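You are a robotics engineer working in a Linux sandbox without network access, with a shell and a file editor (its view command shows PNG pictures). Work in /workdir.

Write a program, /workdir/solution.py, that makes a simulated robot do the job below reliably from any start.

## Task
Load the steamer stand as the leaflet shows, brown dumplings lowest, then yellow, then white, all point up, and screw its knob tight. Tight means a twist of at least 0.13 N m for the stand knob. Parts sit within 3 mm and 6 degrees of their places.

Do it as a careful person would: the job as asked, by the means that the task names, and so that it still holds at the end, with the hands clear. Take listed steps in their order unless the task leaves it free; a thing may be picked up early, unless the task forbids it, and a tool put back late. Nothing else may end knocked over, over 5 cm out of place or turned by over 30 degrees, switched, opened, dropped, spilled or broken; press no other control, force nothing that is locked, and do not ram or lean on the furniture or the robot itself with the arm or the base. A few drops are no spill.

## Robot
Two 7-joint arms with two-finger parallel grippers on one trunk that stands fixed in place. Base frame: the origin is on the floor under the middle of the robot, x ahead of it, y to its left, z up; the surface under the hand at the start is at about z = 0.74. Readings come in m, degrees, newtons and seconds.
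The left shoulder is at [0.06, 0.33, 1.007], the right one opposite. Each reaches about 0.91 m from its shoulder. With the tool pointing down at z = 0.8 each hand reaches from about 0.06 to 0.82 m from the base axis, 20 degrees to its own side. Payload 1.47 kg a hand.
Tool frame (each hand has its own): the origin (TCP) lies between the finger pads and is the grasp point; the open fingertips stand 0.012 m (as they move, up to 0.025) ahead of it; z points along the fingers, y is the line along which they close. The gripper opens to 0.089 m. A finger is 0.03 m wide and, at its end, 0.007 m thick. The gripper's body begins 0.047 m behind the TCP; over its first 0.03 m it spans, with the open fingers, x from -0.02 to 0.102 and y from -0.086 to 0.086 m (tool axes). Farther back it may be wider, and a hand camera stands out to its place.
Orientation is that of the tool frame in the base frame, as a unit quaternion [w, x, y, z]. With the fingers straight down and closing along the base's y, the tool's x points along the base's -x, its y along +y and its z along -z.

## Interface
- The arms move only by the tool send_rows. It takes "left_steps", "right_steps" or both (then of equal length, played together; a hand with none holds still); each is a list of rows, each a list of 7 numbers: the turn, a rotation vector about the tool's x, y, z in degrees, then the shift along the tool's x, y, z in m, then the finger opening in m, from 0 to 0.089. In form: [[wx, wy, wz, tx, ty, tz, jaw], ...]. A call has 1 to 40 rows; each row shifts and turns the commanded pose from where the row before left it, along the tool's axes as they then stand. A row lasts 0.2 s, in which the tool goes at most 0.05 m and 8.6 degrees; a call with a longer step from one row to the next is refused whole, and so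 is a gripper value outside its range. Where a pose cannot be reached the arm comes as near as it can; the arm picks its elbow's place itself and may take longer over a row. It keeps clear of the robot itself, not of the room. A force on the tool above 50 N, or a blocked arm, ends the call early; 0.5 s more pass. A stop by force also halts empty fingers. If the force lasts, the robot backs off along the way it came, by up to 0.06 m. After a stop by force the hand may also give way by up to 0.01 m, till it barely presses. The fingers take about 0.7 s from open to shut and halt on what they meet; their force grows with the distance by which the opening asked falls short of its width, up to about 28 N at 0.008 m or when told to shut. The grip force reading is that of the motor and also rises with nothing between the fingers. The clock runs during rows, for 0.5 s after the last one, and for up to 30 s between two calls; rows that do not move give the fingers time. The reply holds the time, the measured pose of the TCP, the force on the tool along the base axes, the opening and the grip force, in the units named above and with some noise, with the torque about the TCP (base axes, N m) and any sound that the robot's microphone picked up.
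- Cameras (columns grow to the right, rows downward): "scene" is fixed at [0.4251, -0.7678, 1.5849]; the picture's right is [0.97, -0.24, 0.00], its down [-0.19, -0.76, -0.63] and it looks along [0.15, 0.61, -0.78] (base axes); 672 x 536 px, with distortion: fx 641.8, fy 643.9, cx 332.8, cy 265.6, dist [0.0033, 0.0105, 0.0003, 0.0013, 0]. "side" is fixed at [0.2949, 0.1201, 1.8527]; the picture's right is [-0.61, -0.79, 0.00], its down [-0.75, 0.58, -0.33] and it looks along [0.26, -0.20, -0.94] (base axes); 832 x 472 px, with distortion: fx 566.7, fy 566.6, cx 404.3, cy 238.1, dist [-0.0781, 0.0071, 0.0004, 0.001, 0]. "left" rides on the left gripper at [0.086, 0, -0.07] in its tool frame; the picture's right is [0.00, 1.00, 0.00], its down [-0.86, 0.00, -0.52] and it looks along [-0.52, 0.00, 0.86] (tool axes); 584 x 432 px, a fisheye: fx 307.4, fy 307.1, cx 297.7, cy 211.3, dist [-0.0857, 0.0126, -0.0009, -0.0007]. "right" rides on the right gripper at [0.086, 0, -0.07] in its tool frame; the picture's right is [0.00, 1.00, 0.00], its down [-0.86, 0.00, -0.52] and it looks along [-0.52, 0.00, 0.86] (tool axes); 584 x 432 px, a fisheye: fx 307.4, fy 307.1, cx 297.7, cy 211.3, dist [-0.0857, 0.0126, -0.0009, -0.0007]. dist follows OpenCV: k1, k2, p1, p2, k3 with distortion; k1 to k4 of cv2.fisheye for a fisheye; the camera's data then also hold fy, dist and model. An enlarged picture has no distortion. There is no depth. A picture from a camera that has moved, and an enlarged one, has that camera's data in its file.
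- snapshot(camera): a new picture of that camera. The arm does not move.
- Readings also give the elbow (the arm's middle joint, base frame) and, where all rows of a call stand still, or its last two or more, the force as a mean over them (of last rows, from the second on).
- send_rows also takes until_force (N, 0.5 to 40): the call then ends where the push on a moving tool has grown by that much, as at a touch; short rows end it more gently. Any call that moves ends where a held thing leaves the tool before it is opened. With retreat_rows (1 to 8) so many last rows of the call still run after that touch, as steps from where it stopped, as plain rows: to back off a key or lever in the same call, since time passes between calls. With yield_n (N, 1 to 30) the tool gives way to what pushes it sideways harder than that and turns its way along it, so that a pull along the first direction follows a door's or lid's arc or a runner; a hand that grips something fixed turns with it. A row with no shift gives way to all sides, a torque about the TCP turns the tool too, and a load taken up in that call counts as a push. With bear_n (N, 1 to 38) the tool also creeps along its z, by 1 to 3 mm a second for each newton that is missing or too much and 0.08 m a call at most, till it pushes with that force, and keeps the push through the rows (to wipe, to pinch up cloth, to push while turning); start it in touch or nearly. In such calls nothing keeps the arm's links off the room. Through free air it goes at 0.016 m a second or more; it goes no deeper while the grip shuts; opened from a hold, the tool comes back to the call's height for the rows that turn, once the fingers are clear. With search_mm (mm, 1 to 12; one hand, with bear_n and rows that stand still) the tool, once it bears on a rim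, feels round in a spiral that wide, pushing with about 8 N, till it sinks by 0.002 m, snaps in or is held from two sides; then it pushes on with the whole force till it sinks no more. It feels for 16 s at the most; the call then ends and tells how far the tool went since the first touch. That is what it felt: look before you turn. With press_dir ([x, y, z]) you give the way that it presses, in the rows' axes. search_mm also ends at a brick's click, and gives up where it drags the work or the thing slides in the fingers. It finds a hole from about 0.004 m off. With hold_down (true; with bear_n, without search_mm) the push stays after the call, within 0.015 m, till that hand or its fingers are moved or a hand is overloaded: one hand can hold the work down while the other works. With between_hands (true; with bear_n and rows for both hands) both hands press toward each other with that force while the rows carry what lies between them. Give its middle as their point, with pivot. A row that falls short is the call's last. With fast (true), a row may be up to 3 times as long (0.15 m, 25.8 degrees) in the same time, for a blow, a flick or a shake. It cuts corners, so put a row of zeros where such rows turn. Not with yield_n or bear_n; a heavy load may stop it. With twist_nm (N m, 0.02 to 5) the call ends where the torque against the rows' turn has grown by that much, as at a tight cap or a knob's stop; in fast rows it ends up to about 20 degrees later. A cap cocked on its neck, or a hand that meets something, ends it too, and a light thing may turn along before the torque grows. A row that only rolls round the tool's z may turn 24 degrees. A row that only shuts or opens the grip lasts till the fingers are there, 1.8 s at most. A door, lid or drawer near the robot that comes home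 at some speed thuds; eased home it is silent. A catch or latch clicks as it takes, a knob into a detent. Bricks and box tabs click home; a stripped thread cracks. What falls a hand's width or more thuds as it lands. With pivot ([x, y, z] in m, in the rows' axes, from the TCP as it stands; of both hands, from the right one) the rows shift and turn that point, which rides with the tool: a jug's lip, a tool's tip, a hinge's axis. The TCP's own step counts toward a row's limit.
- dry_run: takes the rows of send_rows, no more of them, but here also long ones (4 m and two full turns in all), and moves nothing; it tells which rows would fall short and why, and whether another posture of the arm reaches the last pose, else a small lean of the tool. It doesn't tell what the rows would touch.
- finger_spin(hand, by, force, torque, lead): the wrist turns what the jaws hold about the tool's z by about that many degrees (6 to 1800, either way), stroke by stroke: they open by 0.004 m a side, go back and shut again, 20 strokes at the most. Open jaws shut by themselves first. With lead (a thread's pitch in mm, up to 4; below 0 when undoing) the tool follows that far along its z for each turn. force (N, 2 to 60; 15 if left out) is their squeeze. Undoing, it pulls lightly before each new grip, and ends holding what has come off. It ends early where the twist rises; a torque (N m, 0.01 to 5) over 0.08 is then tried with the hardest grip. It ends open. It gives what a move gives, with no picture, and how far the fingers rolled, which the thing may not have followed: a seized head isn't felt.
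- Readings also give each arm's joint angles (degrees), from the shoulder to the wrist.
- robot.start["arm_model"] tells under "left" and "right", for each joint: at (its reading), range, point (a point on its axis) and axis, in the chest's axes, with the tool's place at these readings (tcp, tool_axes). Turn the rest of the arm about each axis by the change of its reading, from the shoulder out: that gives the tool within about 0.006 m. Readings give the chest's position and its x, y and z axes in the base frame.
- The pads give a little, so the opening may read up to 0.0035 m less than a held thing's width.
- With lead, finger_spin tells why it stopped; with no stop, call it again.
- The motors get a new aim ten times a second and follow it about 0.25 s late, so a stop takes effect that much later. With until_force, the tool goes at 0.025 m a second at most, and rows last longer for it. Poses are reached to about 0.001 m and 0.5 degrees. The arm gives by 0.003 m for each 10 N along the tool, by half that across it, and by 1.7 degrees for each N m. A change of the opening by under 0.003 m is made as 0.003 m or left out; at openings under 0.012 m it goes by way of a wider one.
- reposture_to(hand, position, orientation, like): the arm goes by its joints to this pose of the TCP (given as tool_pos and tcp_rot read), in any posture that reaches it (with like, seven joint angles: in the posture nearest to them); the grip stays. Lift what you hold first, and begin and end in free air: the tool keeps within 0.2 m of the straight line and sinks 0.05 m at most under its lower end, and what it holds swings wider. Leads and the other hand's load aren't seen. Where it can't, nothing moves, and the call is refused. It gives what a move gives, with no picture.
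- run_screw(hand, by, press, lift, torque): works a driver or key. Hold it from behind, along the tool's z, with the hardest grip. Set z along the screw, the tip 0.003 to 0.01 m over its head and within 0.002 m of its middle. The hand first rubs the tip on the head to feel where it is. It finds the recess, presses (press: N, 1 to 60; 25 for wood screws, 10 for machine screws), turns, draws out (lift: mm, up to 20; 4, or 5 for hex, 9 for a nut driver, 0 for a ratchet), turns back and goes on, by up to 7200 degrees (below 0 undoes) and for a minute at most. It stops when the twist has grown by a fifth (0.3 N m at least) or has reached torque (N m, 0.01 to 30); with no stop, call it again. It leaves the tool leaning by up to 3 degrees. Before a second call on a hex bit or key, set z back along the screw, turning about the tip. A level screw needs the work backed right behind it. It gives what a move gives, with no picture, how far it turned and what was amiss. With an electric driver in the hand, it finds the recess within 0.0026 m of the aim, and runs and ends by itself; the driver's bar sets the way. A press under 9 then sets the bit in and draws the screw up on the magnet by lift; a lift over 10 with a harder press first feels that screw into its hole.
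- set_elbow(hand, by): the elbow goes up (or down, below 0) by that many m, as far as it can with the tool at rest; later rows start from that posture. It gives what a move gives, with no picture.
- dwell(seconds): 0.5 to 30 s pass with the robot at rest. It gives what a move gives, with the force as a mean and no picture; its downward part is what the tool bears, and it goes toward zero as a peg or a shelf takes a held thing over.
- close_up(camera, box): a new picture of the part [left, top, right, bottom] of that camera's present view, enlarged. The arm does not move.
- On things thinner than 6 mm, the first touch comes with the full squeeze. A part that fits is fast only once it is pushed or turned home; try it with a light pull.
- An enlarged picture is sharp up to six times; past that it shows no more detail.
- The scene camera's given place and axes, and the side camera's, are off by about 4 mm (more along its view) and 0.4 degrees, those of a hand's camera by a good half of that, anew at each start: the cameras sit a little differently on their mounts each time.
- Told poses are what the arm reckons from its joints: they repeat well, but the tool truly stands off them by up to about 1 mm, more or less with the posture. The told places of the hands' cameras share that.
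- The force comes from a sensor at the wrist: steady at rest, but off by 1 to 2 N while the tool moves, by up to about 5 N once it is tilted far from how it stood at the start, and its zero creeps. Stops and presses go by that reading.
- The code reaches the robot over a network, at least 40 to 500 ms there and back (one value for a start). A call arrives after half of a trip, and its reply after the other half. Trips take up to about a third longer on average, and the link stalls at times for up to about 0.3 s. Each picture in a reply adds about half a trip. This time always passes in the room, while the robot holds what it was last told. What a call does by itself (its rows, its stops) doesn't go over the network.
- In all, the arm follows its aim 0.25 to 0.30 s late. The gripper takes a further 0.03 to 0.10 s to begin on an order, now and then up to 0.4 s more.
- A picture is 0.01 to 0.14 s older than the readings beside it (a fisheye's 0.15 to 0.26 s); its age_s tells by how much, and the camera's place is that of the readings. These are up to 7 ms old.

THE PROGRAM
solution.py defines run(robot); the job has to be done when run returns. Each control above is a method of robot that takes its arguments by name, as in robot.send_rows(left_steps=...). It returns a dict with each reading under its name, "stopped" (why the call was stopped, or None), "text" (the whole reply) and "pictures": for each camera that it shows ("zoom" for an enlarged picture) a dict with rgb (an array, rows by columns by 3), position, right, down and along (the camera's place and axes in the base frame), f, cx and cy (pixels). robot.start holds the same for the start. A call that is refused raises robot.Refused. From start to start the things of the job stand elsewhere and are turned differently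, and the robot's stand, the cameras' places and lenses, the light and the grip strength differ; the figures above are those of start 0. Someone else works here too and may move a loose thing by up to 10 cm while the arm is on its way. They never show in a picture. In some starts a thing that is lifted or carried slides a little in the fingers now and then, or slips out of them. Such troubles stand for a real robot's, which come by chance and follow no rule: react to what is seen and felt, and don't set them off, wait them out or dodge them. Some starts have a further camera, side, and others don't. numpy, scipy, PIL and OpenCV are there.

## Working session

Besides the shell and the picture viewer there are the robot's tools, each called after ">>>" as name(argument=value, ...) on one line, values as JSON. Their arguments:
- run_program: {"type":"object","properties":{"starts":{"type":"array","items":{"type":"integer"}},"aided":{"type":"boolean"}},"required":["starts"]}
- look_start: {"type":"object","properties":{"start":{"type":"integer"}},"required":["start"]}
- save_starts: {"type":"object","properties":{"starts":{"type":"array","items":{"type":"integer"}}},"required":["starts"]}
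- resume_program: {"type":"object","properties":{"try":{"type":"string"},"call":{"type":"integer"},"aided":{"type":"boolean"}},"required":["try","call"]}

Start 0 reads:
time_s: 0.0
left_tool_pos: [0.3909, 0.0255, 1.0888]
left_tcp_rot: [0.0, 0.0, 1.0, 0.0]
left_wrist_force: [0.0, 0.0, 0.0]
left_wrist_torque: [0.0, 0.0, 0.0]
left_finger_gap: 0.0889
left_finger_force: 0.1
left_joint angles: [34.0, -5.6, 8.1, 103.0, 0.8, 82.5, -138.0]
left_elbow: [0.0749, 0.3108, 1.304]
right_tool_pos: [0.4599, -0.3229, 1.055]
right_tcp_rot: [0.0, -0.001, 1.0, -0.001]
right_wrist_force: [0.0, 0.0, 0.0]
right_wrist_torque: [0.0, 0.0, 0.0]
right_finger_gap: 0.0889
right_finger_force: 0.1
right_joint angles: [-73.1, -35.0, 56.5, 116.8, 28.6, 85.0, 155.1]
right_elbow: [0.06, -0.1789, 1.2639]
chest position: [0.0, -0.0, 1.007]
chest axes: [[1.0, 0.0, 0.0], [0.0, 1.0, 0.0], [0.0, 0.0, 1.0]]
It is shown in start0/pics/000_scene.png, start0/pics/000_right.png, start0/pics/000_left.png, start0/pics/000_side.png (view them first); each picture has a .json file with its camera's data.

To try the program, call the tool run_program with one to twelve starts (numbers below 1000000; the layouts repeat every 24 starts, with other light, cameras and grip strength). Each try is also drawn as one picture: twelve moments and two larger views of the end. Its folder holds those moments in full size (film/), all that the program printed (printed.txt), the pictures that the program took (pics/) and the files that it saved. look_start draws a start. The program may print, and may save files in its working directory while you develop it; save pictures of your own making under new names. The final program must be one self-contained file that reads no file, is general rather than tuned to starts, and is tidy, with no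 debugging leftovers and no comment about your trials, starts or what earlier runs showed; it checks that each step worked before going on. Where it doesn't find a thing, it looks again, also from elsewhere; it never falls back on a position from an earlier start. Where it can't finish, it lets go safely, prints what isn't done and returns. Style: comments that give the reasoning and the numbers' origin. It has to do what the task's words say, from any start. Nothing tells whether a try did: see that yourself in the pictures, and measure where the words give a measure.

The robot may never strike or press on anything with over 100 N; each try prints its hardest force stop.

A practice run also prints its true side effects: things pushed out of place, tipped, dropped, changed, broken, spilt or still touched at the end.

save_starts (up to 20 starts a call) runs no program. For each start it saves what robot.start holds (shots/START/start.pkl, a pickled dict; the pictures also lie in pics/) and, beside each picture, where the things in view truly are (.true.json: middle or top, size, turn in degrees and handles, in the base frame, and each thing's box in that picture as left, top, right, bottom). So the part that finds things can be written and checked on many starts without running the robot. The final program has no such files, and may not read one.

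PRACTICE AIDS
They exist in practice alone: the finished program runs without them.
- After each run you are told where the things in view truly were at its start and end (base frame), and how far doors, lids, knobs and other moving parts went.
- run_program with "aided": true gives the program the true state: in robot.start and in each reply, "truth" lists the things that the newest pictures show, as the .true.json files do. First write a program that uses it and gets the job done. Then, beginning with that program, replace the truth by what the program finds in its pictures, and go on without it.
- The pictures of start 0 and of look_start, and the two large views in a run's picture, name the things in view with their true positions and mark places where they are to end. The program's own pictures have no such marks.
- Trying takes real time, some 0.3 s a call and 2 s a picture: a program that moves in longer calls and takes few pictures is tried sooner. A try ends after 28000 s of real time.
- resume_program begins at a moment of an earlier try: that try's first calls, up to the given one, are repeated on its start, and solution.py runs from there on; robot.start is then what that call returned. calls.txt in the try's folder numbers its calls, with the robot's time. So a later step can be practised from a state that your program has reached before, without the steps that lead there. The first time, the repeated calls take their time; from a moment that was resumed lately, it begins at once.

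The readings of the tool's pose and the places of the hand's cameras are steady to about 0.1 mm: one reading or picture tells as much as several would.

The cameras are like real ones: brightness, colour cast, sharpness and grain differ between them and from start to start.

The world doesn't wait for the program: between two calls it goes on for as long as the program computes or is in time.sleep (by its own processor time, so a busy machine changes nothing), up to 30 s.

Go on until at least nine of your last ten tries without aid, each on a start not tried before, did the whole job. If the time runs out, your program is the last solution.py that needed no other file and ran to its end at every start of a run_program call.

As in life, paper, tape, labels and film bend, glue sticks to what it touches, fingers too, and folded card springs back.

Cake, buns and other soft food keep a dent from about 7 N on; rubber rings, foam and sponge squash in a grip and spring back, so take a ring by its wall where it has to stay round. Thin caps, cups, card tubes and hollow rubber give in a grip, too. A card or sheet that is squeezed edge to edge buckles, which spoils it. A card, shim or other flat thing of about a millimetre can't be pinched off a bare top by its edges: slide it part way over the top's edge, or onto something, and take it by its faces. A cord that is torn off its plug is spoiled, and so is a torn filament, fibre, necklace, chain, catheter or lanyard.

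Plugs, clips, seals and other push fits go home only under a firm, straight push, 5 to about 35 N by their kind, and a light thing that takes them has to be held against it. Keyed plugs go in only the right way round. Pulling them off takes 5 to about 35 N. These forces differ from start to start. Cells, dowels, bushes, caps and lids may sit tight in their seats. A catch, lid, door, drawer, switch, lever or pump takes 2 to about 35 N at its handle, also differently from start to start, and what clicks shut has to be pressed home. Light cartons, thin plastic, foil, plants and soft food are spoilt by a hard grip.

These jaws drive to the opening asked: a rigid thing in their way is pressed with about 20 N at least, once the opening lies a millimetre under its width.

```bash
cd /workdir; ls -laR . | head -50; cat start0/pics/*.json; nproc; free -g; python3 -V
```

```text
.:
total 16
drwxr-xr-x  4 agent agent 4096 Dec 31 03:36 .
drwxr-xr-x 22 root  root  4096 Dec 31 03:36 ..
drwxr-xr-x  2 agent agent 4096 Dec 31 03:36 pics
drwxr-xr-x  3 agent agent 4096 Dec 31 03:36 start0

./pics:
total 8
drwxr-xr-x 2 agent agent 4096 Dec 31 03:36 .
drwxr-xr-x 4 agent agent 4096 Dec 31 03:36 ..

./start0:
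total 12
drwxr-xr-x 3 agent agent 4096 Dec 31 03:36 .
drwxr-xr-x 4 agent agent 4096 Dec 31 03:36 ..
drwxr-xr-x 2 agent agent 4096 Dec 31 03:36 pics

./start0/pics:
total 1988
drwxr-xr-x 2 agent agent   4096 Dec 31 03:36 .
drwxr-xr-x 3 agent agent   4096 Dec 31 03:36 ..
-rw-r--r-- 1 agent agent    274 Jan  1  1970 000_left.json
-rw-r--r-- 1 agent agent 411171 Jan  1  1970 000_left.png
-rw-r--r-- 1 agent agent    274 Jan  1  1970 000_right.json
-rw-r--r-- 1 agent agent 411111 Jan  1  1970 000_right.png
-rw-r--r-- 1 agent agent    273 Jan  1  1970 000_scene.json
-rw-r--r-- 1 agent agent 542011 Jan  1  1970 000_scene.png
-rw-r--r-- 1 agent agent    276 Jan  1  1970 000_side.json
-rw-r--r-- 1 agent agent 637491 Jan  1  1970 000_side.png
{"position": [0.3059, 0.0255, 1.1593], "right": [0.001, 1.0, -0.0014], "down": [0.8556, -0.0002, 0.5177], "along": [0.5177, -0.0017, -0.8556], "f": 307.4, "cx": 297.7, "cy": 211.3, "fy": 307.1, "dist": [-0.0857, 0.0126, -0.0009, -0.0007], "model": "fisheye", "age_s": 0.196}{"position": [0.374, -0.3232, 1.1255], "right": [0.0002, 1.0, -0.0025], "down": [0.8554, 0.0012, 0.5181], "along": [0.5181, -0.0023, -0.8554], "f": 307.4, "cx": 297.7, "cy": 211.3, "fy": 307.1, "dist": [-0.0857, 0.0126, -0.0009, -0.0007], "model": "fisheye", "age_s": 0.198}{"position": [0.4251, -0.7678, 1.5849], "right": [0.97, -0.243, 0.0], "down": [-0.1897, -0.7571, -0.6251], "along": [0.1519, 0.6064, -0.7805], "f": 641.8, "cx": 332.8, "cy": 265.6, "fy": 643.9, "dist": [0.0033, 0.0105, 0.0003, 0.0013, 0], "model": "radial", "age_s": 0.101}{"position": [0.2949, 0.1201, 1.8527], "right": [-0.6121, -0.7907, 0.0], "down": [-0.7451, 0.5768, -0.3348], "along": [0.2647, -0.2049, -0.9423], "f": 566.7, "cx": 404.3, "cy": 238.1, "fy": 566.6, "dist": [-0.0781, 0.0071, 0.0004, 0.001,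 0], "model": "radial", "age_s": 0.118}2
               total        used        free      shared  buff/cache   available
Mem:               3           0           3           0           0           3
Swap:              0           0           0
Python 3.13.15
```

View /workdir/start0/pics/000_scene.png

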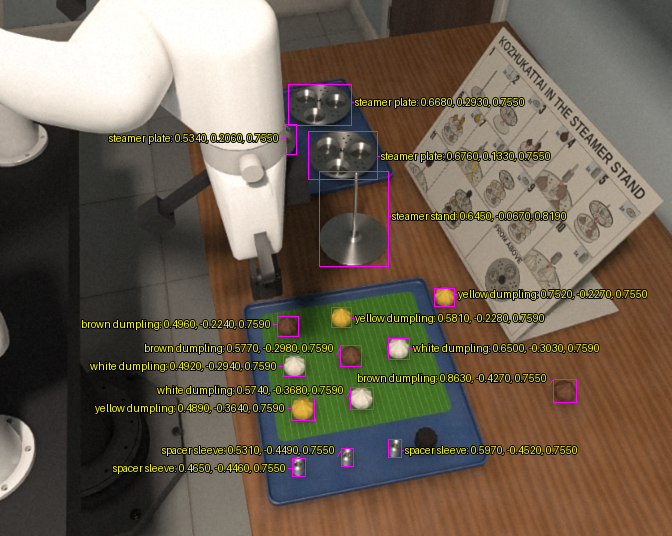

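View /workdir/start0/pics/000_right.png

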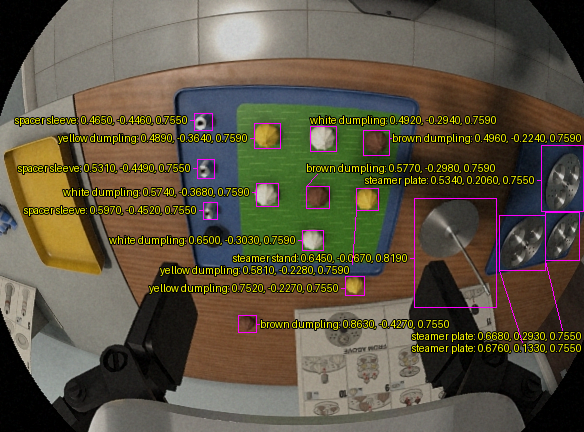

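View /workdir/start0/pics/000_left.png

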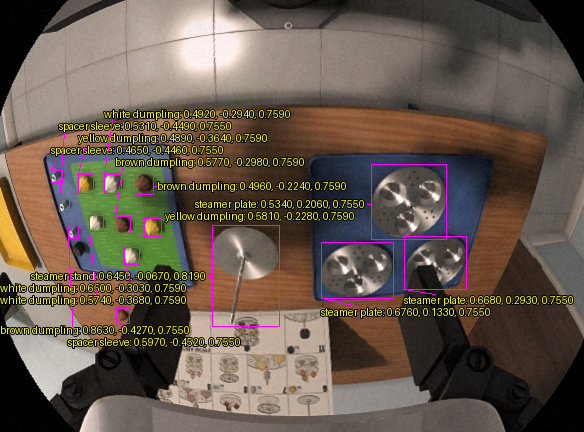

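View /workdir/start0/pics/000_side.png

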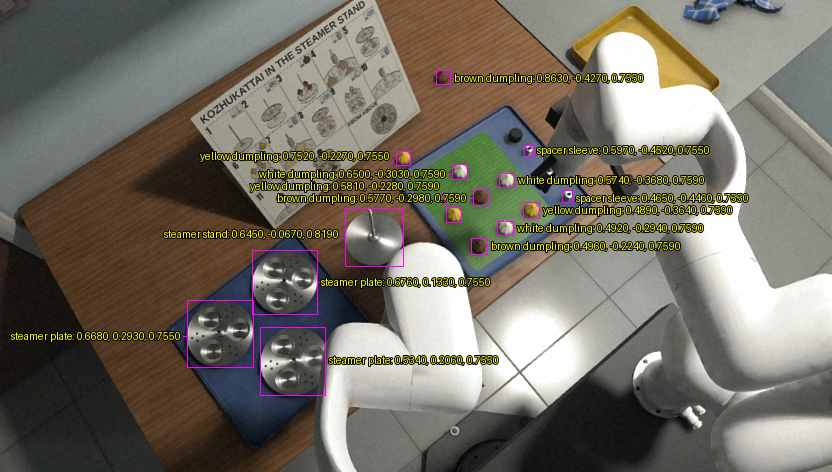

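```bash
cd /workdir; cat > solution.py <<'EOF'
import numpy as np, pickle
from PIL import Image
def run(robot):
    s = robot.start
    for k,v in s.items():
        if k!='pictures': print(k, ':', v)
    for k,v in s['pictures'].items():
        print(k, {a:(b if a!='rgb' else b.shape) for a,b in v.items()})
    print([a for a in dir(robot) if not a.startswith('_')])
    for i,(cam,box) in enumerate([('side',[180,0,430,230]),('side',[190,90,300,200]),('side',[260,40,370,150]),('side',[320,10,430,140]),('scene',[400,20,672,340]),('scene',[290,60,400,270]),('scene',[270,400,460,490])]):
        r = robot.close_up(camera=cam, box=box)
        print(r['text'])
        for k,v in r['pictures'].items():
            print(k, {a:(b if a!='rgb' else b.shape) for a,b in v.items()})
            Image.fromarray(v['rgb']).save(f'z{i}.png')
EOF
```

```text
(no output)
```

>>> run_program(starts=[0], aided=true)

```text
start 0: the program ran to its end; ended at 4 s after 7 calls; force stops 0; side effects: none; picture: runs/001_start0/film.png
truly, at the start (base frame, m): steamer stand middle [0.645, -0.067, 0.819], turned -99.0 degrees; steamer plate middle [0.534, 0.206, 0.755], turned -87.0 degrees; brown dumpling middle [0.496, -0.224, 0.759], turned 87.0 degrees; brown dumpling middle [0.577, -0.298, 0.759], turned 127.0 degrees; brown dumpling middle [0.863, -0.427, 0.755], turned 159.0 degrees; spacer sleeve middle [0.465, -0.446, 0.755], turned 87.0 degrees; steamer plate middle [0.668, 0.293, 0.755], turned -87.0 degrees; yellow dumpling middle [0.581, -0.228, 0.759], turned 96.0 degrees; yellow dumpling middle [0.752, -0.227, 0.755], turned 174.0 degrees; yellow dumpling middle [0.489, -0.364, 0.759], turned 176.0 degrees; spacer sleeve middle [0.531, -0.449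, 0.755], turned 87.0 degrees; steamer plate middle [0.676, 0.133, 0.755], turned -87.0 degrees; white dumpling middle [0.65, -0.303, 0.759], turned -157.0 degrees; white dumpling middle [0.492, -0.294, 0.759], turned 145.0 degrees; white dumpling middle [0.574, -0.368, 0.759], turned -175.0 degrees; spacer sleeve middle [0.597, -0.452, 0.755], turned 87.0 degrees
truly, at the end (base frame, m): steamer stand middle [0.645, -0.067, 0.819], turned -99.0 degrees; steamer plate middle [0.534, 0.206, 0.755], turned -87.0 degrees; brown dumpling middle [0.496, -0.224, 0.759], turned 87.0 degrees; brown dumpling middle [0.577, -0.298, 0.759], turned 127.0 degrees; brown dumpling middle [0.863, -0.427, 0.755], turned 159.0 degrees; spacer sleeve middle [0.465, -0.446, 0.755], turned 87.0 degrees; steamer plate middle [0.668, 0.293, 0.755], turned -87.0 degrees; yellow dumpling middle [0.581, -0.228, 0.759], turned 96.0 degrees; yellow dumpling middle [0.752, -0.227, 0.755], turned 174.0 degrees; yellow dumpling middle [0.489, -0.364, 0.759], turned 176.0 degrees; spacer sleeve middle [0.531, -0.449, 0.755], turned 87.0 degrees; steamer plate middle [0.676, 0.133, 0.755], turned -87.0 degrees; white dumpling middle [0.65, -0.303, 0.759], turned -157.0 degrees; white dumpling middle [0.492, -0.294, 0.759], turned 145.0 degrees; white dumpling middle [0.574, -0.368, 0.759], turned -175.0 degrees; spacer sleeve middle [0.597, -0.452, 0.755], turned 87.0 degrees
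 0.1201, 1.8527]), 'right': array([-0.6121, -0.7907,  0.    ]), 'down': array([-0.7451,  0.5768, -0.3348]), 'along': array([ 0.2647, -0.2049, -0.9423]), 'f': 566.7, 'cx': 404.3, 'cy': 238.1, 'fy': 566.6, 'dist': array([-0.0781,  0.0071,  0.0004,  0.001 ,  0.    ]), 'model': 'radial', 'age_s': 0.118, 'rgb': (472, 832, 3)}
['Refused', 'start']
2.00 times; it has an f, cx and cy of its own
zoom {'position': array([0.2949, 0.1201, 1.8527]), 'right': array([-0.6121, -0.7907,  0.    ]), 'down': array([-0.7451,  0.5768, -0.3348]), 'along': array([ 0.2647, -0.2049, -0.9423]), 'f': 1132.6, 'cx': 620.7, 'cy': 489.6, 'age_s': 0.102, 'rgb': (474, 832, 3)}
4.20 times; it has an f, cx and cy of its own
zoom {'position': array([0.2949, 0.1201, 1.8527]), 'right': array([-0.6121, -0.7907,  0.    ]), 'down': array([-0.7451,  0.5768, -0.3348]), 'along': array([ 0.2647, -0.2049, -0.9423]), 'f': 2381.4, 'cx': 1094.6, 'cy': 634.1, 'age_s': 0.104, 'rgb': (474, 832, 3)}
4.19 times; it has an f, cx and cy of its own
zoom {'position': array([0.2949, 0.1201, 1.8527]), 'right': array([-0.6121, -0.7907,  0.    ]), 'down': array([-0.7451,  0.5768, -0.3348]), 'along': array([ 0.2647, -0.2049, -0.9423]), 'f': 2375.9, 'cx': 795.7, 'cy': 843.8, 'age_s': 0.117, 'rgb': (474, 832, 3)}
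3.55 times; it has an f, cx and cy of its own
zoom {'position': array([0.2949, 0.1201, 1.8527]), 'right': array([-0.6121, -0.7907,  0.    ]), 'down': array([-0.7451,  0.5768, -0.3348]), 'along': array([ 0.2647, -0.2049, -0.9423]), 'f': 2013.5, 'cx': 522.1, 'cy': 823.2, 'age_s': 0.11, 'rgb': (474, 832, 3)}
1.69 times; it has an f, cx and cy of its own
zoom {'position': array([ 0.4251, -0.7678,  1.5849]), 'right': array([ 0.97 , -0.243,  0.   ]), 'down': array([-0.1897, -0.7571, -0.6251]), 'along': array([ 0.1519,  0.6064, -0.7805]), 'f': 1082.4, 'cx': 98.7, 'cy': 412.5, 'age_s': 0.126, 'rgb': (538, 672, 3)}
2.57 times; it has an f, cx and cy of its own
zoom {'position': array([ 0.4251, -0.7678,  1.5849]), 'right': array([ 0.97 , -0.243,  0.   ]), 'down': array([-0.1897, -0.7571, -0.6251]), 'along': array([ 0.1519,  0.6064, -0.7805]), 'f': 1648.7, 'cx': 304.7, 'cy': 526.3, 'age_s': 0.105, 'rgb': (538, 672, 3)}
3.54 times; it has an f, cx and cy of its own
zoom {'position': array([ 0.4251, -0.7678,  1.5849]), 'right': array([ 0.97 , -0.243,  0.   ]), 'down': array([-0.1897, -0.7571, -0.6251]), 'along': array([ 0.1519,  0.6064, -0.7805]), 'f': 2271.7, 'cx': 222.5, 'cy': -363.8, 'age_s': 0.105, 'rgb': (538, 672, 3)}
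```

>>> save_starts(starts=[0,1,2,3,4,5,6,7,8,9,10,11])

```text
shots/0: start.pkl, pics/000_scene.true.json, pics/000_right.true.json, pics/000_left.true.json, pics/000_side.true.json
shots/1: start.pkl, pics/000_scene.true.json, pics/000_right.true.json, pics/000_left.true.json, pics/000_side.true.json
shots/2: start.pkl, pics/000_scene.true.json, pics/000_right.true.json, pics/000_left.true.json, pics/000_side.true.json
shots/3: start.pkl, pics/000_scene.true.json, pics/000_right.true.json, pics/000_left.true.json, pics/000_side.true.json
shots/4: start.pkl, pics/000_scene.true.json, pics/000_right.true.json, pics/000_left.true.json, pics/000_side.true.json
shots/5: start.pkl, pics/000_scene.true.json, pics/000_right.true.json, pics/000_left.true.json, pics/000_side.true.json
shots/6: start.pkl, pics/000_scene.true.json, pics/000_right.true.json, pics/000_left.true.json, pics/000_side.true.json
shots/7: start.pkl, pics/000_scene.true.json, pics/000_right.true.json, pics/000_left.true.json, pics/000_side.true.json
shots/8: start.pkl, pics/000_scene.true.json, pics/000_right.true.json, pics/000_left.true.json, pics/000_side.true.json
shots/9: start.pkl, pics/000_scene.true.json, pics/000_right.true.json, pics/000_left.true.json, pics/000_side.true.json
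shots/10: start.pkl, pics/000_scene.true.json, pics/000_right.true.json, pics/000_left.true.json, pics/000_side.true.json
shots/11: start.pkl, pics/000_scene.true.json, pics/000_right.true.json, pics/000_left.true.json, pics/000_side.true.json
```

```bash
cd /workdir; ls -R runs/001_start0; cat runs/001_start0/printed.txt | cut -c1-3000 | head -60; cat shots/0/pics/000_side.true.json
```

```text
runs/001_start0:
calls.txt
film
film.png
pics
printed.txt
solution.py
z0.png
z1.png
z2.png
z3.png
z4.png
z5.png
z6.png

runs/001_start0/film:
00_0s.png
01_0s.png
02_0s.png
03_0s.png
04_0s.png
05_0s.png
06_4s.png
07_4s.png
08_4s.png
09_4s.png
10_4s.png
11_4s.png

runs/001_start0/pics:
000_left.json
000_left.png
000_right.json
000_right.png
000_scene.json
000_scene.png
000_side.json
000_side.png
001_zoom.json
001_zoom.png
002_zoom.json
002_zoom.png
003_zoom.json
003_zoom.png
004_zoom.json
004_zoom.png
005_zoom.json
005_zoom.png
006_zoom.json
006_zoom.png
007_zoom.json
007_zoom.png
stopped : None
text : time_s: 0.0
left_tool_pos: [0.3909, 0.0255, 1.0888]
left_tcp_rot: [0.0, 0.0, 1.0, 0.0]
left_wrist_force: [0.0, 0.0, 0.0]
left_wrist_torque: [0.0, 0.0, 0.0]
left_finger_gap: 0.0889
left_finger_force: 0.1
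left_joint angles: [34.0, -5.6, 8.1, 103.0, 0.8, 82.5, -138.0]
left_elbow: [0.0749, 0.3108, 1.304]
right_tool_pos: [0.4599, -0.3229, 1.055]
right_tcp_rot: [0.0, -0.001, 1.0, -0.001]
right_wrist_force: [0.0, 0.0, 0.0]
right_wrist_torque: [0.0, 0.0, 0.0]
right_finger_gap: 0.0889
right_finger_force: 0.1
right_joint angles: [-73.1, -35.0, 56.5, 116.8, 28.6, 85.0, 155.1]
right_elbow: [0.06, -0.1789, 1.2639]
chest position: [0.0, -0.0, 1.007]
chest axes: [[1.0, 0.0, 0.0], [0.0, 1.0, 0.0], [0.0, 0.0, 1.0]]
time_s : 0.0
left_tool_pos : [0.3909, 0.0255, 1.0888]
left_tcp_rot : [0.0, 0.0, 1.0, 0.0]
left_wrist_force : [0.0, 0.0, 0.0]
left_wrist_torque : [0.0, 0.0, 0.0]
left_finger_gap : 0.0889
left_finger_force : 0.1
left_joint angles : [34.0, -5.6, 8.1, 103.0, 0.8, 82.5, -138.0]
left_elbow : [0.0749, 0.3108, 1.304]
right_tool_pos : [0.4599, -0.3229, 1.055]
right_tcp_rot : [0.0, -0.001, 1.0, -0.001]
right_wrist_force : [0.0, 0.0, 0.0]
right_wrist_torque : [0.0, 0.0, 0.0]
right_finger_gap : 0.0889
right_finger_force : 0.1
right_joint angles : [-73.1, -35.0, 56.5, 116.8, 28.6, 85.0, 155.1]
right_elbow : [0.06, -0.1789, 1.2639]
chest position : [0.0, -0.0, 1.007]
chest axes : [[1.0, 0.0, 0.0], [0.0, 1.0, 0.0], [0.0, 0.0, 1.0]]
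truth : [{'name': 'steamer stand', 'centre': [0.645, -0.067, 0.819], 'size': [0.12, 0.12, 0.159], 'yaw': -99.0, 'tilt': 0, 'foot_top_z': [0.74, 0.899]}, {'name': 'steamer plate', 'centre': [0.534, 0.206, 0.755], 'size': [0.131, 0.129, 0.022], 'yaw': -87.0, 'tilt': 0, 'foot_top_z': [0.744, 0.766]}, {'name': 'brown dumpling', 'centre': [0.496, -0.224, 0.759], 'size': [0.032, 0.032, 0.031], 'yaw': 87.0, 'tilt': 0, 'foot_top_z': [0.744, 0.775]}, {'name': 'brown dumpling', 'centre': [0.577, -0.298, 0.759], 'size': [0.032, 0.032, 0.031], 'yaw': 127.0, 'tilt': 0, 'foot_top_z': [0.744, 0.775]}, {'name': 'brown dumpling', 'centre': [0.863, -0.427, 0.755], 'size': [0.032, 0.032, 0.031], 'yaw': 159.0, 'tilt': 0, 'foot_top_z': [0.74, 0.771]}, {'name': 'spacer sleeve', 'centre': [0.465, -0.446, 0.755], 'size': [0.016, 0.016, 0.022], 'yaw': 87.0, 'tilt': 0, 'foot_top_z': [0.744, 0.766]}, {'name': 'steamer plate', 'centre': [0.668, 0.293, 0.755], 'size': [0.131, 0.129, 0.022], 'yaw': -87.0, 'tilt': 0, 'foot_top_z': [0.744, 0.766]}, {'name': 'yellow dumpling', 'centre': [0.581, -0.228, 0.759], 'size': [0.032, 0.032, 0.031], 'yaw': 96.0, 'tilt': 0, 'foot_top_z': [0.744, 0.775]}, {'name': 'yellow dumpling', 'centre': [0.752, -0.227, 0.755], 'size': [0.032, 0.032, 0.031], 'yaw': 174.0, 'tilt': 0, 'foot_top_z': [0.74, 0.771]}, {'name': 'yellow dumpling', 'centre': [0.489, -0.364, 0.759], 'size': [0.032, 0.032, 0.031], 'yaw': 176.0, 'tilt': 0, 'foot_top_z': [0.744, 0.775]}, {'name': 'spacer sleeve', 'centre': [0.531, -0.449, 0.755], 'size': [0.016, 0.016, 0.022], 'yaw': 87.0, 'tilt': 0, 'foot_top_z': [0.744, 0.766]}, {'name': 'steamer plate', 'centre': [0.676, 0.133, 0.755], 'size': [0.131, 0.129, 0.022], 'yaw': -87.0, 'tilt': 0, 'foot_top_z': [0.744, 0.766]}, {'name': 'white dumpling', 'centre':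 [0.65, -0.303, 0.759], 'size': [0.032, 0.032, 0.031], 'yaw': -157.0, 'tilt': 0, 'foot_top_z': [0.744, 0.775]}, {'name': 'white dumpling', 'centre': [0.492, -0.294, 0.759], 'size': [0.032, 0.032, 0.031], 'yaw': 145.0, 'tilt': 0, 'foot_top_z': [0.744, 0.775]}, {'name': 'white dumpling', 'centre': [0.574, -0.368, 0.759], 'size': [0.032, 0.032, 0.031], 'yaw': -175.0, 'tilt': 0, 'foot_top_z': [0.744, 0.775]}, {'name': 'spacer sleeve', 'centre': [0.597, -0.452, 0.755], 'size': [0.016, 0.016, 0.022], 'yaw': 87.0, 'tilt': 0, 'foot_top_z': [0.744, 0.766]}]
arm_model : {'left': {'at': [34.01, -5.58, 8.11, 103.04, 0.79, 82.49, -138.0], 'range': [[-175.0, 175.0], [-116.0, 118.0], [-175.0, 175.0], [-3.0, 181.0], [-175.0, 175.0], [-95.0, 178.0], [-175.0, 175.0]], 'point': [[0.06, 0.33, 0.0], [0.06, 0.33, 0.0], [0.0364, 0.3459, 0.2916], [0.0751, 0.3109, 0.2967], [0.3344, 0.0762, 0.3287], [0.3344, 0.0762, 0.3287], [0.3909, 0.0254, 0.2317]], 'axis': [[0.0, 0.0, -1.0], [0.5593, 0.829, 0.0], [0.0806, -0.0544, -0.9953], [0.6701, 0.7422, 0.0137], [-0.7371, 0.663, 0.1309], [0.6688, 0.7435, 0.0], [0.0002, -0.0001, 1.0]], 'slides': [False, False, False, False, False, False, False], 'tcp': [0.3909, 0.0254, 0.0819], 'tool_axes': [[-1.0, -0.0006, 0.0002], [-0.0006, 1.0, 0.0001], [-0.0002, 0.0001, -1.0]]}, 'right': {'at': [-73.14, -34.98, 56.5, 116.77, 28.62, 85.0, 155.15], 'range': [[-175.0, 175.0], [-116.0, 118.0], [-175.0, 175.0], [-3.0, 181.0], [-175.0, 175.0], [-95.0, 178.0], [-175.0, 175.0]], 'point': [[0.06, -0.33, 0.0], [0.06, -0.33, 0.0], [0.0113, -0.1692, 0.2401], [0.0601, -0.1793, 0.2567], [0.3908, -0.291, 0.2948], [0.3908, -0.291, 0.2948], [0.4598, -0.3229, 0.1978]], 'axis': [[0.0, 0.0, 1.0], [0.957, 0.29, 0.0], [-0.1663, 0.5487, 0.8193], [0.3301, 0.8139, -0.4781], [0.9045, -0.4176, -0.0865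], [0.4191, 0.9079, -0.001], [0.0001, -0.0011, -1.0]], 'slides': [False, False, False, False, False, False, False], 'tcp': [0.4598, -0.3231, 0.048], 'tool_axes': [[-1.0, -0.0013, -0.0001], [-0.0013, 1.0, -0.0011], [0.0001, -0.0011, -1.0]]}}
scene {'position': array([ 0.4251, -0.7678,  1.5849]), 'right': array([ 0.97 , -0.243,  0.   ]), 'down': array([-0.1897, -0.7571, -0.6251]), 'along': array([ 0.1519,  0.6064, -0.7805]), 'f': 641.8, 'cx': 332.8, 'cy': 265.6, 'fy': 643.9, 'dist': array([0.0033, 0.0105, 0.0003, 0.0013, 0.    ]), 'model': 'radial', 'age_s': 0.101, 'rgb': (536, 672, 3)}
right {'position': array([ 0.374 , -0.3232,  1.1255]), 'right': array([ 2.0e-04,  1.0e+00, -2.5e-03]), 'down': array([0.8554, 0.0012, 0.5181]), 'along': array([ 0.5181, -0.0023, -0.8554]), 'f': 307.4, 'cx': 297.7, 'cy': 211.3, 'fy': 307.1, 'dist': array([-0.0857,  0.0126, -0.0009, -0.0007]), 'model': 'fisheye', 'age_s': 0.198, 'rgb': (432, 584, 3)}
left {'position': array([0.3059, 0.0255, 1.1593]), 'right': array([ 0.001 ,  1.    , -0.0014]), 'down': array([ 8.556e-01, -2.000e-04,  5.177e-01]), 'along': array([ 0.5177, -0.0017, -0.8556]), 'f': 307.4, 'cx': 297.7, 'cy': 211.3, 'fy': 307.1, 'dist': array([-0.0857,  0.0126, -0.0009, -0.0007]), 'model': 'fisheye', 'age_s': 0.196, 'rgb': (432, 584, 3)}
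side {'position': array([0.2949, 0.1201, 1.8527]), 'right': array([-0.6121, -0.7907,  0.    ]), 'down': array([-0.7451,  0.5768, -0.3348]), 'along': array([ 0.2647, -0.2049, -0.9423]), 'f': 566.7, 'cx': 404.3, 'cy': 238.1, 'fy': 566.6, 'dist': array([-0.0781,  0.0071,  0.0004,  0.001 ,  0.    ]), 'model': 'radial', 'age_s': 0.118, 'rgb': (472, 832, 3)}
['Refused', 'start']
2.00 times; it has an f, cx and cy of its own
zoom {'position': array([0.2949, 0.1201, 1.8527]), 'right': array([-0.6121, -0.7907,  0.    ]), 'down': array([-0.7451,  0.5768, -0.3348]), 'along': array([ 0.2647, -0.2049, -0.9423]), 'f': 1132.6, 'cx': 620.7, 'cy': 489.6, 'age_s': 0.102, 'rgb': (474, 832, 3)}
4.20 times; it has an f, cx and cy of its own
zoom {'position': array([0.2949, 0.1201, 1.8527]), 'right': array([-0.6121, -0.7907,  0.    ]), 'down': array([-0.7451,  0.5768, -0.3348]), 'along': array([ 0.2647, -0.2049, -0.9423]), 'f': 2381.4, 'cx': 1094.6, 'cy': 634.1, 'age_s': 0.104, 'rgb': (474, 832, 3)}
4.19 times; it has an f, cx and cy of its own
zoom {'position': array([0.2949, 0.1201, 1.8527]), 'right': array([-0.6121, -0.7907,  0.    ]), 'down': array([-0.7451,  0.5768, -0.3348]), 'along': array([ 0.2647, -0.2049, -0.9423]), 'f': 2375.9, 'cx': 795.7, 'cy': 843.8, 'age_s': 0.117, 'rgb': (474, 832, 3)}
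3.55 times; it has an f, cx and cy of its own
zoom {'position': array([0.2949, 0.1201, 1.8527]), 'right': array([-0.6121, -0.7907,  0.    ]), 'down': array([-0.7451,  0.5768, -0.3348]), 'along': array([ 0.2647, -0.2049, -0.9423]), 'f': 2013.5, 'cx': 522.1, 'cy': 823.2, 'age_s': 0.11, 'rgb': (474, 832, 3)}
1.69 times; it has an f, cx and cy of its own
zoom {'position': array([ 0.4251, -0.7678,  1.5849]), 'right': array([ 0.97 , -0.243,  0.   ]), 'down': array([-0.1897, -0.7571, -0.6251]), 'along': array([ 0.1519,  0.6064, -0.7805]), 'f': 1082.4, 'cx': 98.7, 'cy': 412.5, 'age_s': 0.126, 'rgb': (538, 672, 3)}
2.57 times; it has an f, cx and cy of its own
zoom {'position': array([ 0.4251, -0.7678,  1.5849]), 'right': array([ 0.97 , -0.243,  0.   ]), 'down': array([-0.1897, -0.7571, -0.6251]), 'along': array([ 0.1519,  0.6064, -0.7805]), 'f': 1648.7, 'cx': 304.7, 'cy': 526.3, 'age_s': 0.105, 'rgb': (538, 672, 3)}
3.54 times; it has an f, cx and cy of its own
zoom {'position': array([ 0.4251, -0.7678,  1.5849]), 'right': array([ 0.97 , -0.243,  0.   ]), 'down': array([-0.1897, -0.7571, -0.6251]), 'along': array([ 0.1519,  0.6064, -0.7805]), 'f': 2271.7, 'cx': 222.5, 'cy': -363.8, 'age_s': 0.105, 'rgb': (538, 672, 3)}
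{"time_s": 0.0, "things": [{"name": "steamer stand", "centre": [0.645, -0.067, 0.819], "size": [0.12, 0.12, 0.159], "yaw": -99.0, "tilt": 0, "foot_top_z": [0.74, 0.899], "box": [345, 208, 403, 266]}, {"name": "steamer plate", "centre": [0.534, 0.206, 0.755], "size": [0.131, 0.129, 0.022], "yaw": -87.0, "tilt": 0, "foot_top_z": [0.744, 0.766], "box": [260, 327, 325, 395]}, {"name": "brown dumpling", "centre": [0.496, -0.224, 0.759], "size": [0.032, 0.032, 0.031], "yaw": 87.0, "tilt": 0, "foot_top_z": [0.744, 0.775], "box": [471, 238, 487, 254]}, {"name": "brown dumpling", "centre": [0.577, -0.298, 0.759], "size": [0.032, 0.032, 0.031], "yaw": 127.0, "tilt": 0, "foot_top_z": [0.744, 0.775], "box": [473, 189, 488, 205]}, {"name": "brown dumpling", "centre": [0.863, -0.427, 0.755], "size": [0.032, 0.032, 0.031], "yaw": 159.0, "tilt": 0, "foot_top_z": [0.74, 0.771], "box": [436, 70, 450, 84]}, {"name": "spacer sleeve", "centre": [0.465, -0.446, 0.755], "size": [0.016, 0.016, 0.022], "yaw": 87.0, "tilt": 0, "foot_top_z": [0.744, 0.766], "box": [562, 190, 572, 202]}, {"name": "steamer plate", "centre": [0.668, 0.293, 0.755], "size": [0.131, 0.129, 0.022], "yaw": -87.0, "tilt": 0, "foot_top_z": [0.744, 0.766], "box": [187, 300, 253, 367]}, {"name": "yellow dumpling", "centre": [0.581, -0.228, 0.759], "size": [0.032, 0.032, 0.031], "yaw": 96.0, "tilt": 0, "foot_top_z": [0.744, 0.775], "box": [446, 207, 461, 222]}, {"name": "yellow dumpling", "centre": [0.752, -0.227, 0.755], "size": [0.032, 0.032, 0.031], "yaw": 174.0, "tilt": 0, "foot_top_z": [0.74, 0.771], "box": [396, 151, 410, 165]}, {"name": "yellow dumpling", "centre": [0.489, -0.364, 0.759], "size": [0.032, 0.032, 0.031], "yaw": 176.0, "tilt": 0, "foot_top_z": [0.744, 0.775], "box": [523, 202, 539, 218]}, {"name": "spacer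 sleeve", "centre": [0.531, -0.449, 0.755], "size": [0.016, 0.016, 0.022], "yaw": 87.0, "tilt": 0, "foot_top_z": [0.744, 0.766]}, {"name": "steamer plate", "centre": [0.676, 0.133, 0.755], "size": [0.131, 0.129, 0.022], "yaw": -87.0, "tilt": 0, "foot_top_z": [0.744, 0.766], "box": [252, 250, 317, 314]}, {"name": "white dumpling", "centre": [0.65, -0.303, 0.759], "size": [0.032, 0.032, 0.031], "yaw": -157.0, "tilt": 0, "foot_top_z": [0.744, 0.775], "box": [452, 164, 467, 179]}, {"name": "white dumpling", "centre": [0.492, -0.294, 0.759], "size": [0.032, 0.032, 0.031], "yaw": 145.0, "tilt": 0, "foot_top_z": [0.744, 0.775], "box": [497, 221, 513, 235]}, {"name": "white dumpling", "centre": [0.574, -0.368, 0.759], "size": [0.032, 0.032, 0.031], "yaw": -175.0, "tilt": 0, "foot_top_z": [0.744, 0.775], "box": [499, 173, 514, 187]}, {"name": "spacer sleeve", "centre": [0.597, -0.452, 0.755], "size": [0.016, 0.016, 0.022], "yaw": 87.0, "tilt": 0, "foot_top_z": [0.744, 0.766], "box": [524, 145, 533, 156]}]}
```

View /workdir/runs/001_start0/z0.png

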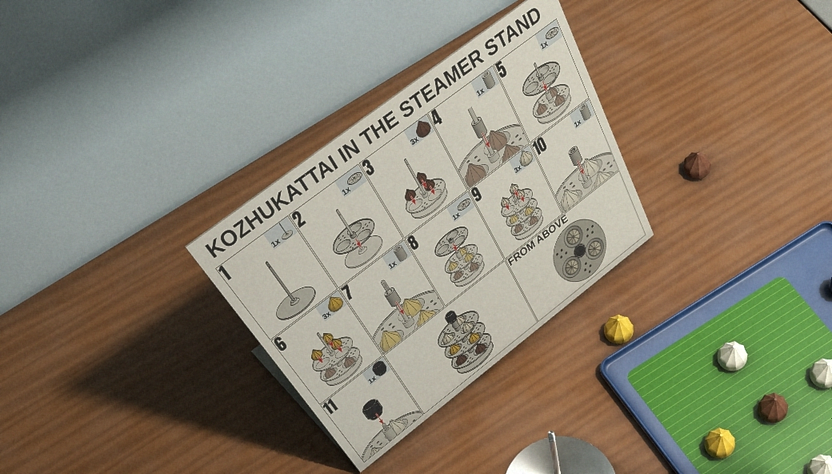

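View /workdir/runs/001_start0/z1.png

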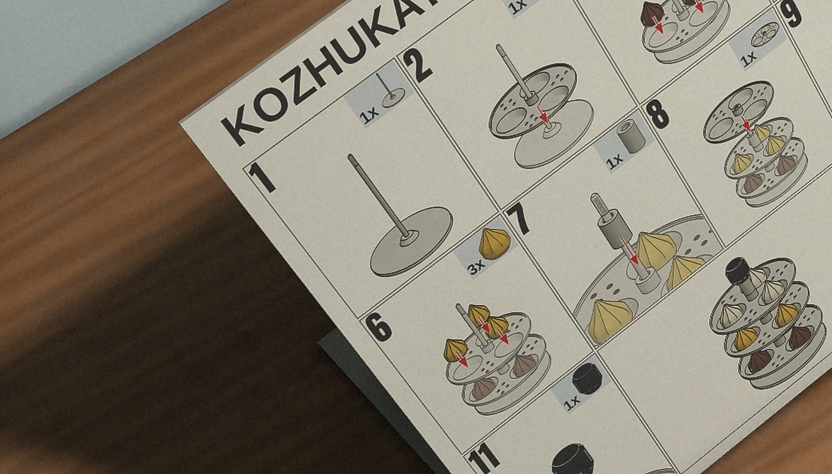

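View /workdir/runs/001_start0/z2.png

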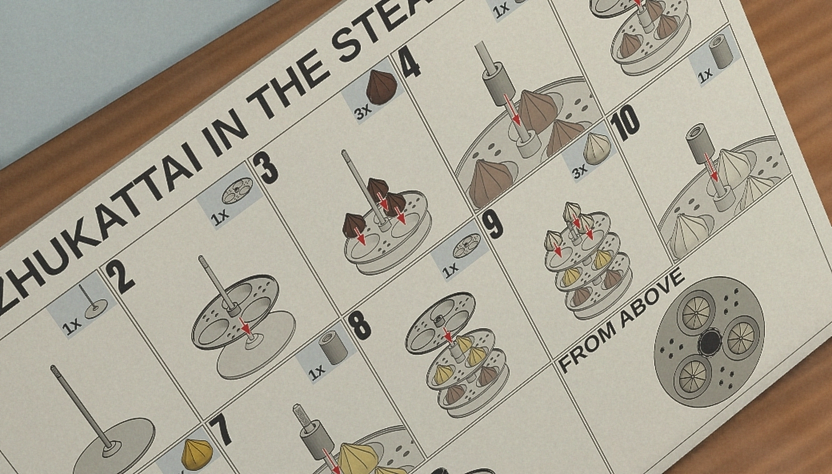

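View /workdir/runs/001_start0/z3.png

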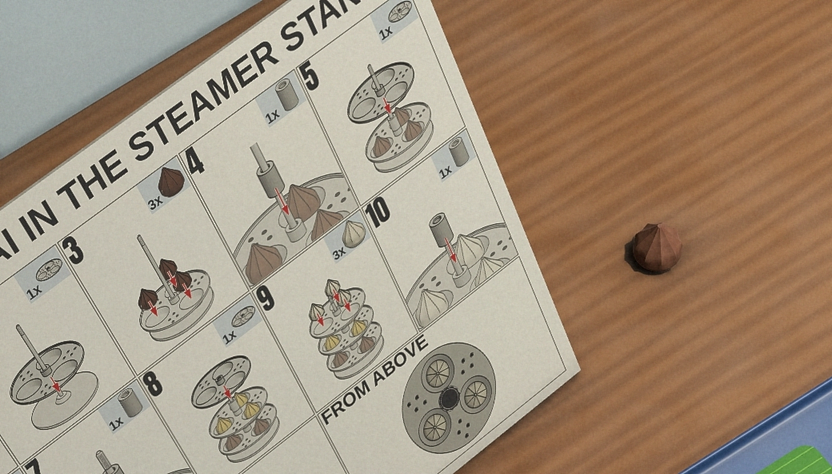

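View /workdir/runs/001_start0/z5.png

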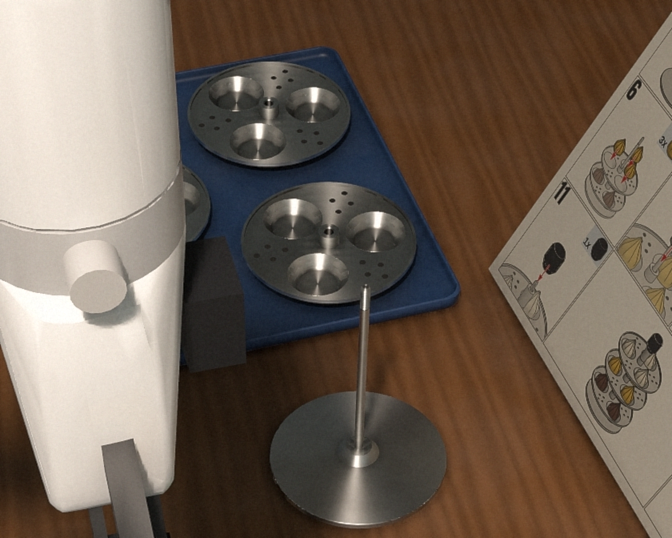

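View /workdir/runs/001_start0/z6.png

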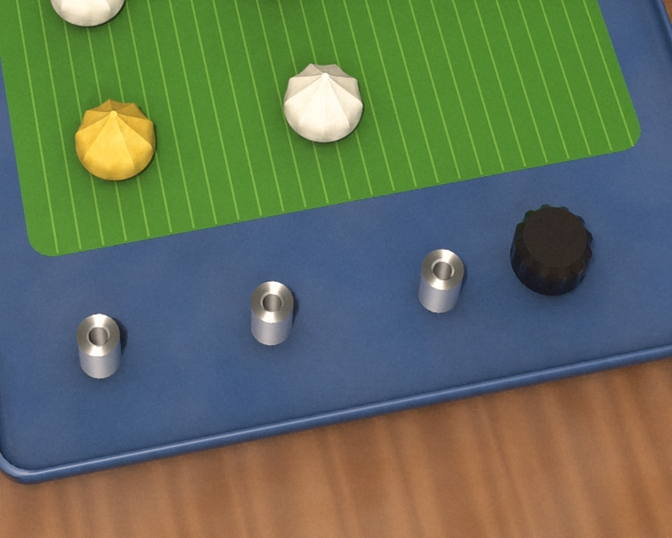

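>>> save_starts(starts=[12,13,14,15])

```text
shots/12: start.pkl, pics/000_scene.true.json, pics/000_right.true.json, pics/000_left.true.json, pics/000_side.true.json
shots/13: start.pkl, pics/000_scene.true.json, pics/000_right.true.json, pics/000_left.true.json, pics/000_side.true.json
shots/14: start.pkl, pics/000_scene.true.json, pics/000_right.true.json, pics/000_left.true.json, pics/000_side.true.json
shots/15: start.pkl, pics/000_scene.true.json, pics/000_right.true.json, pics/000_left.true.json, pics/000_side.true.json
```

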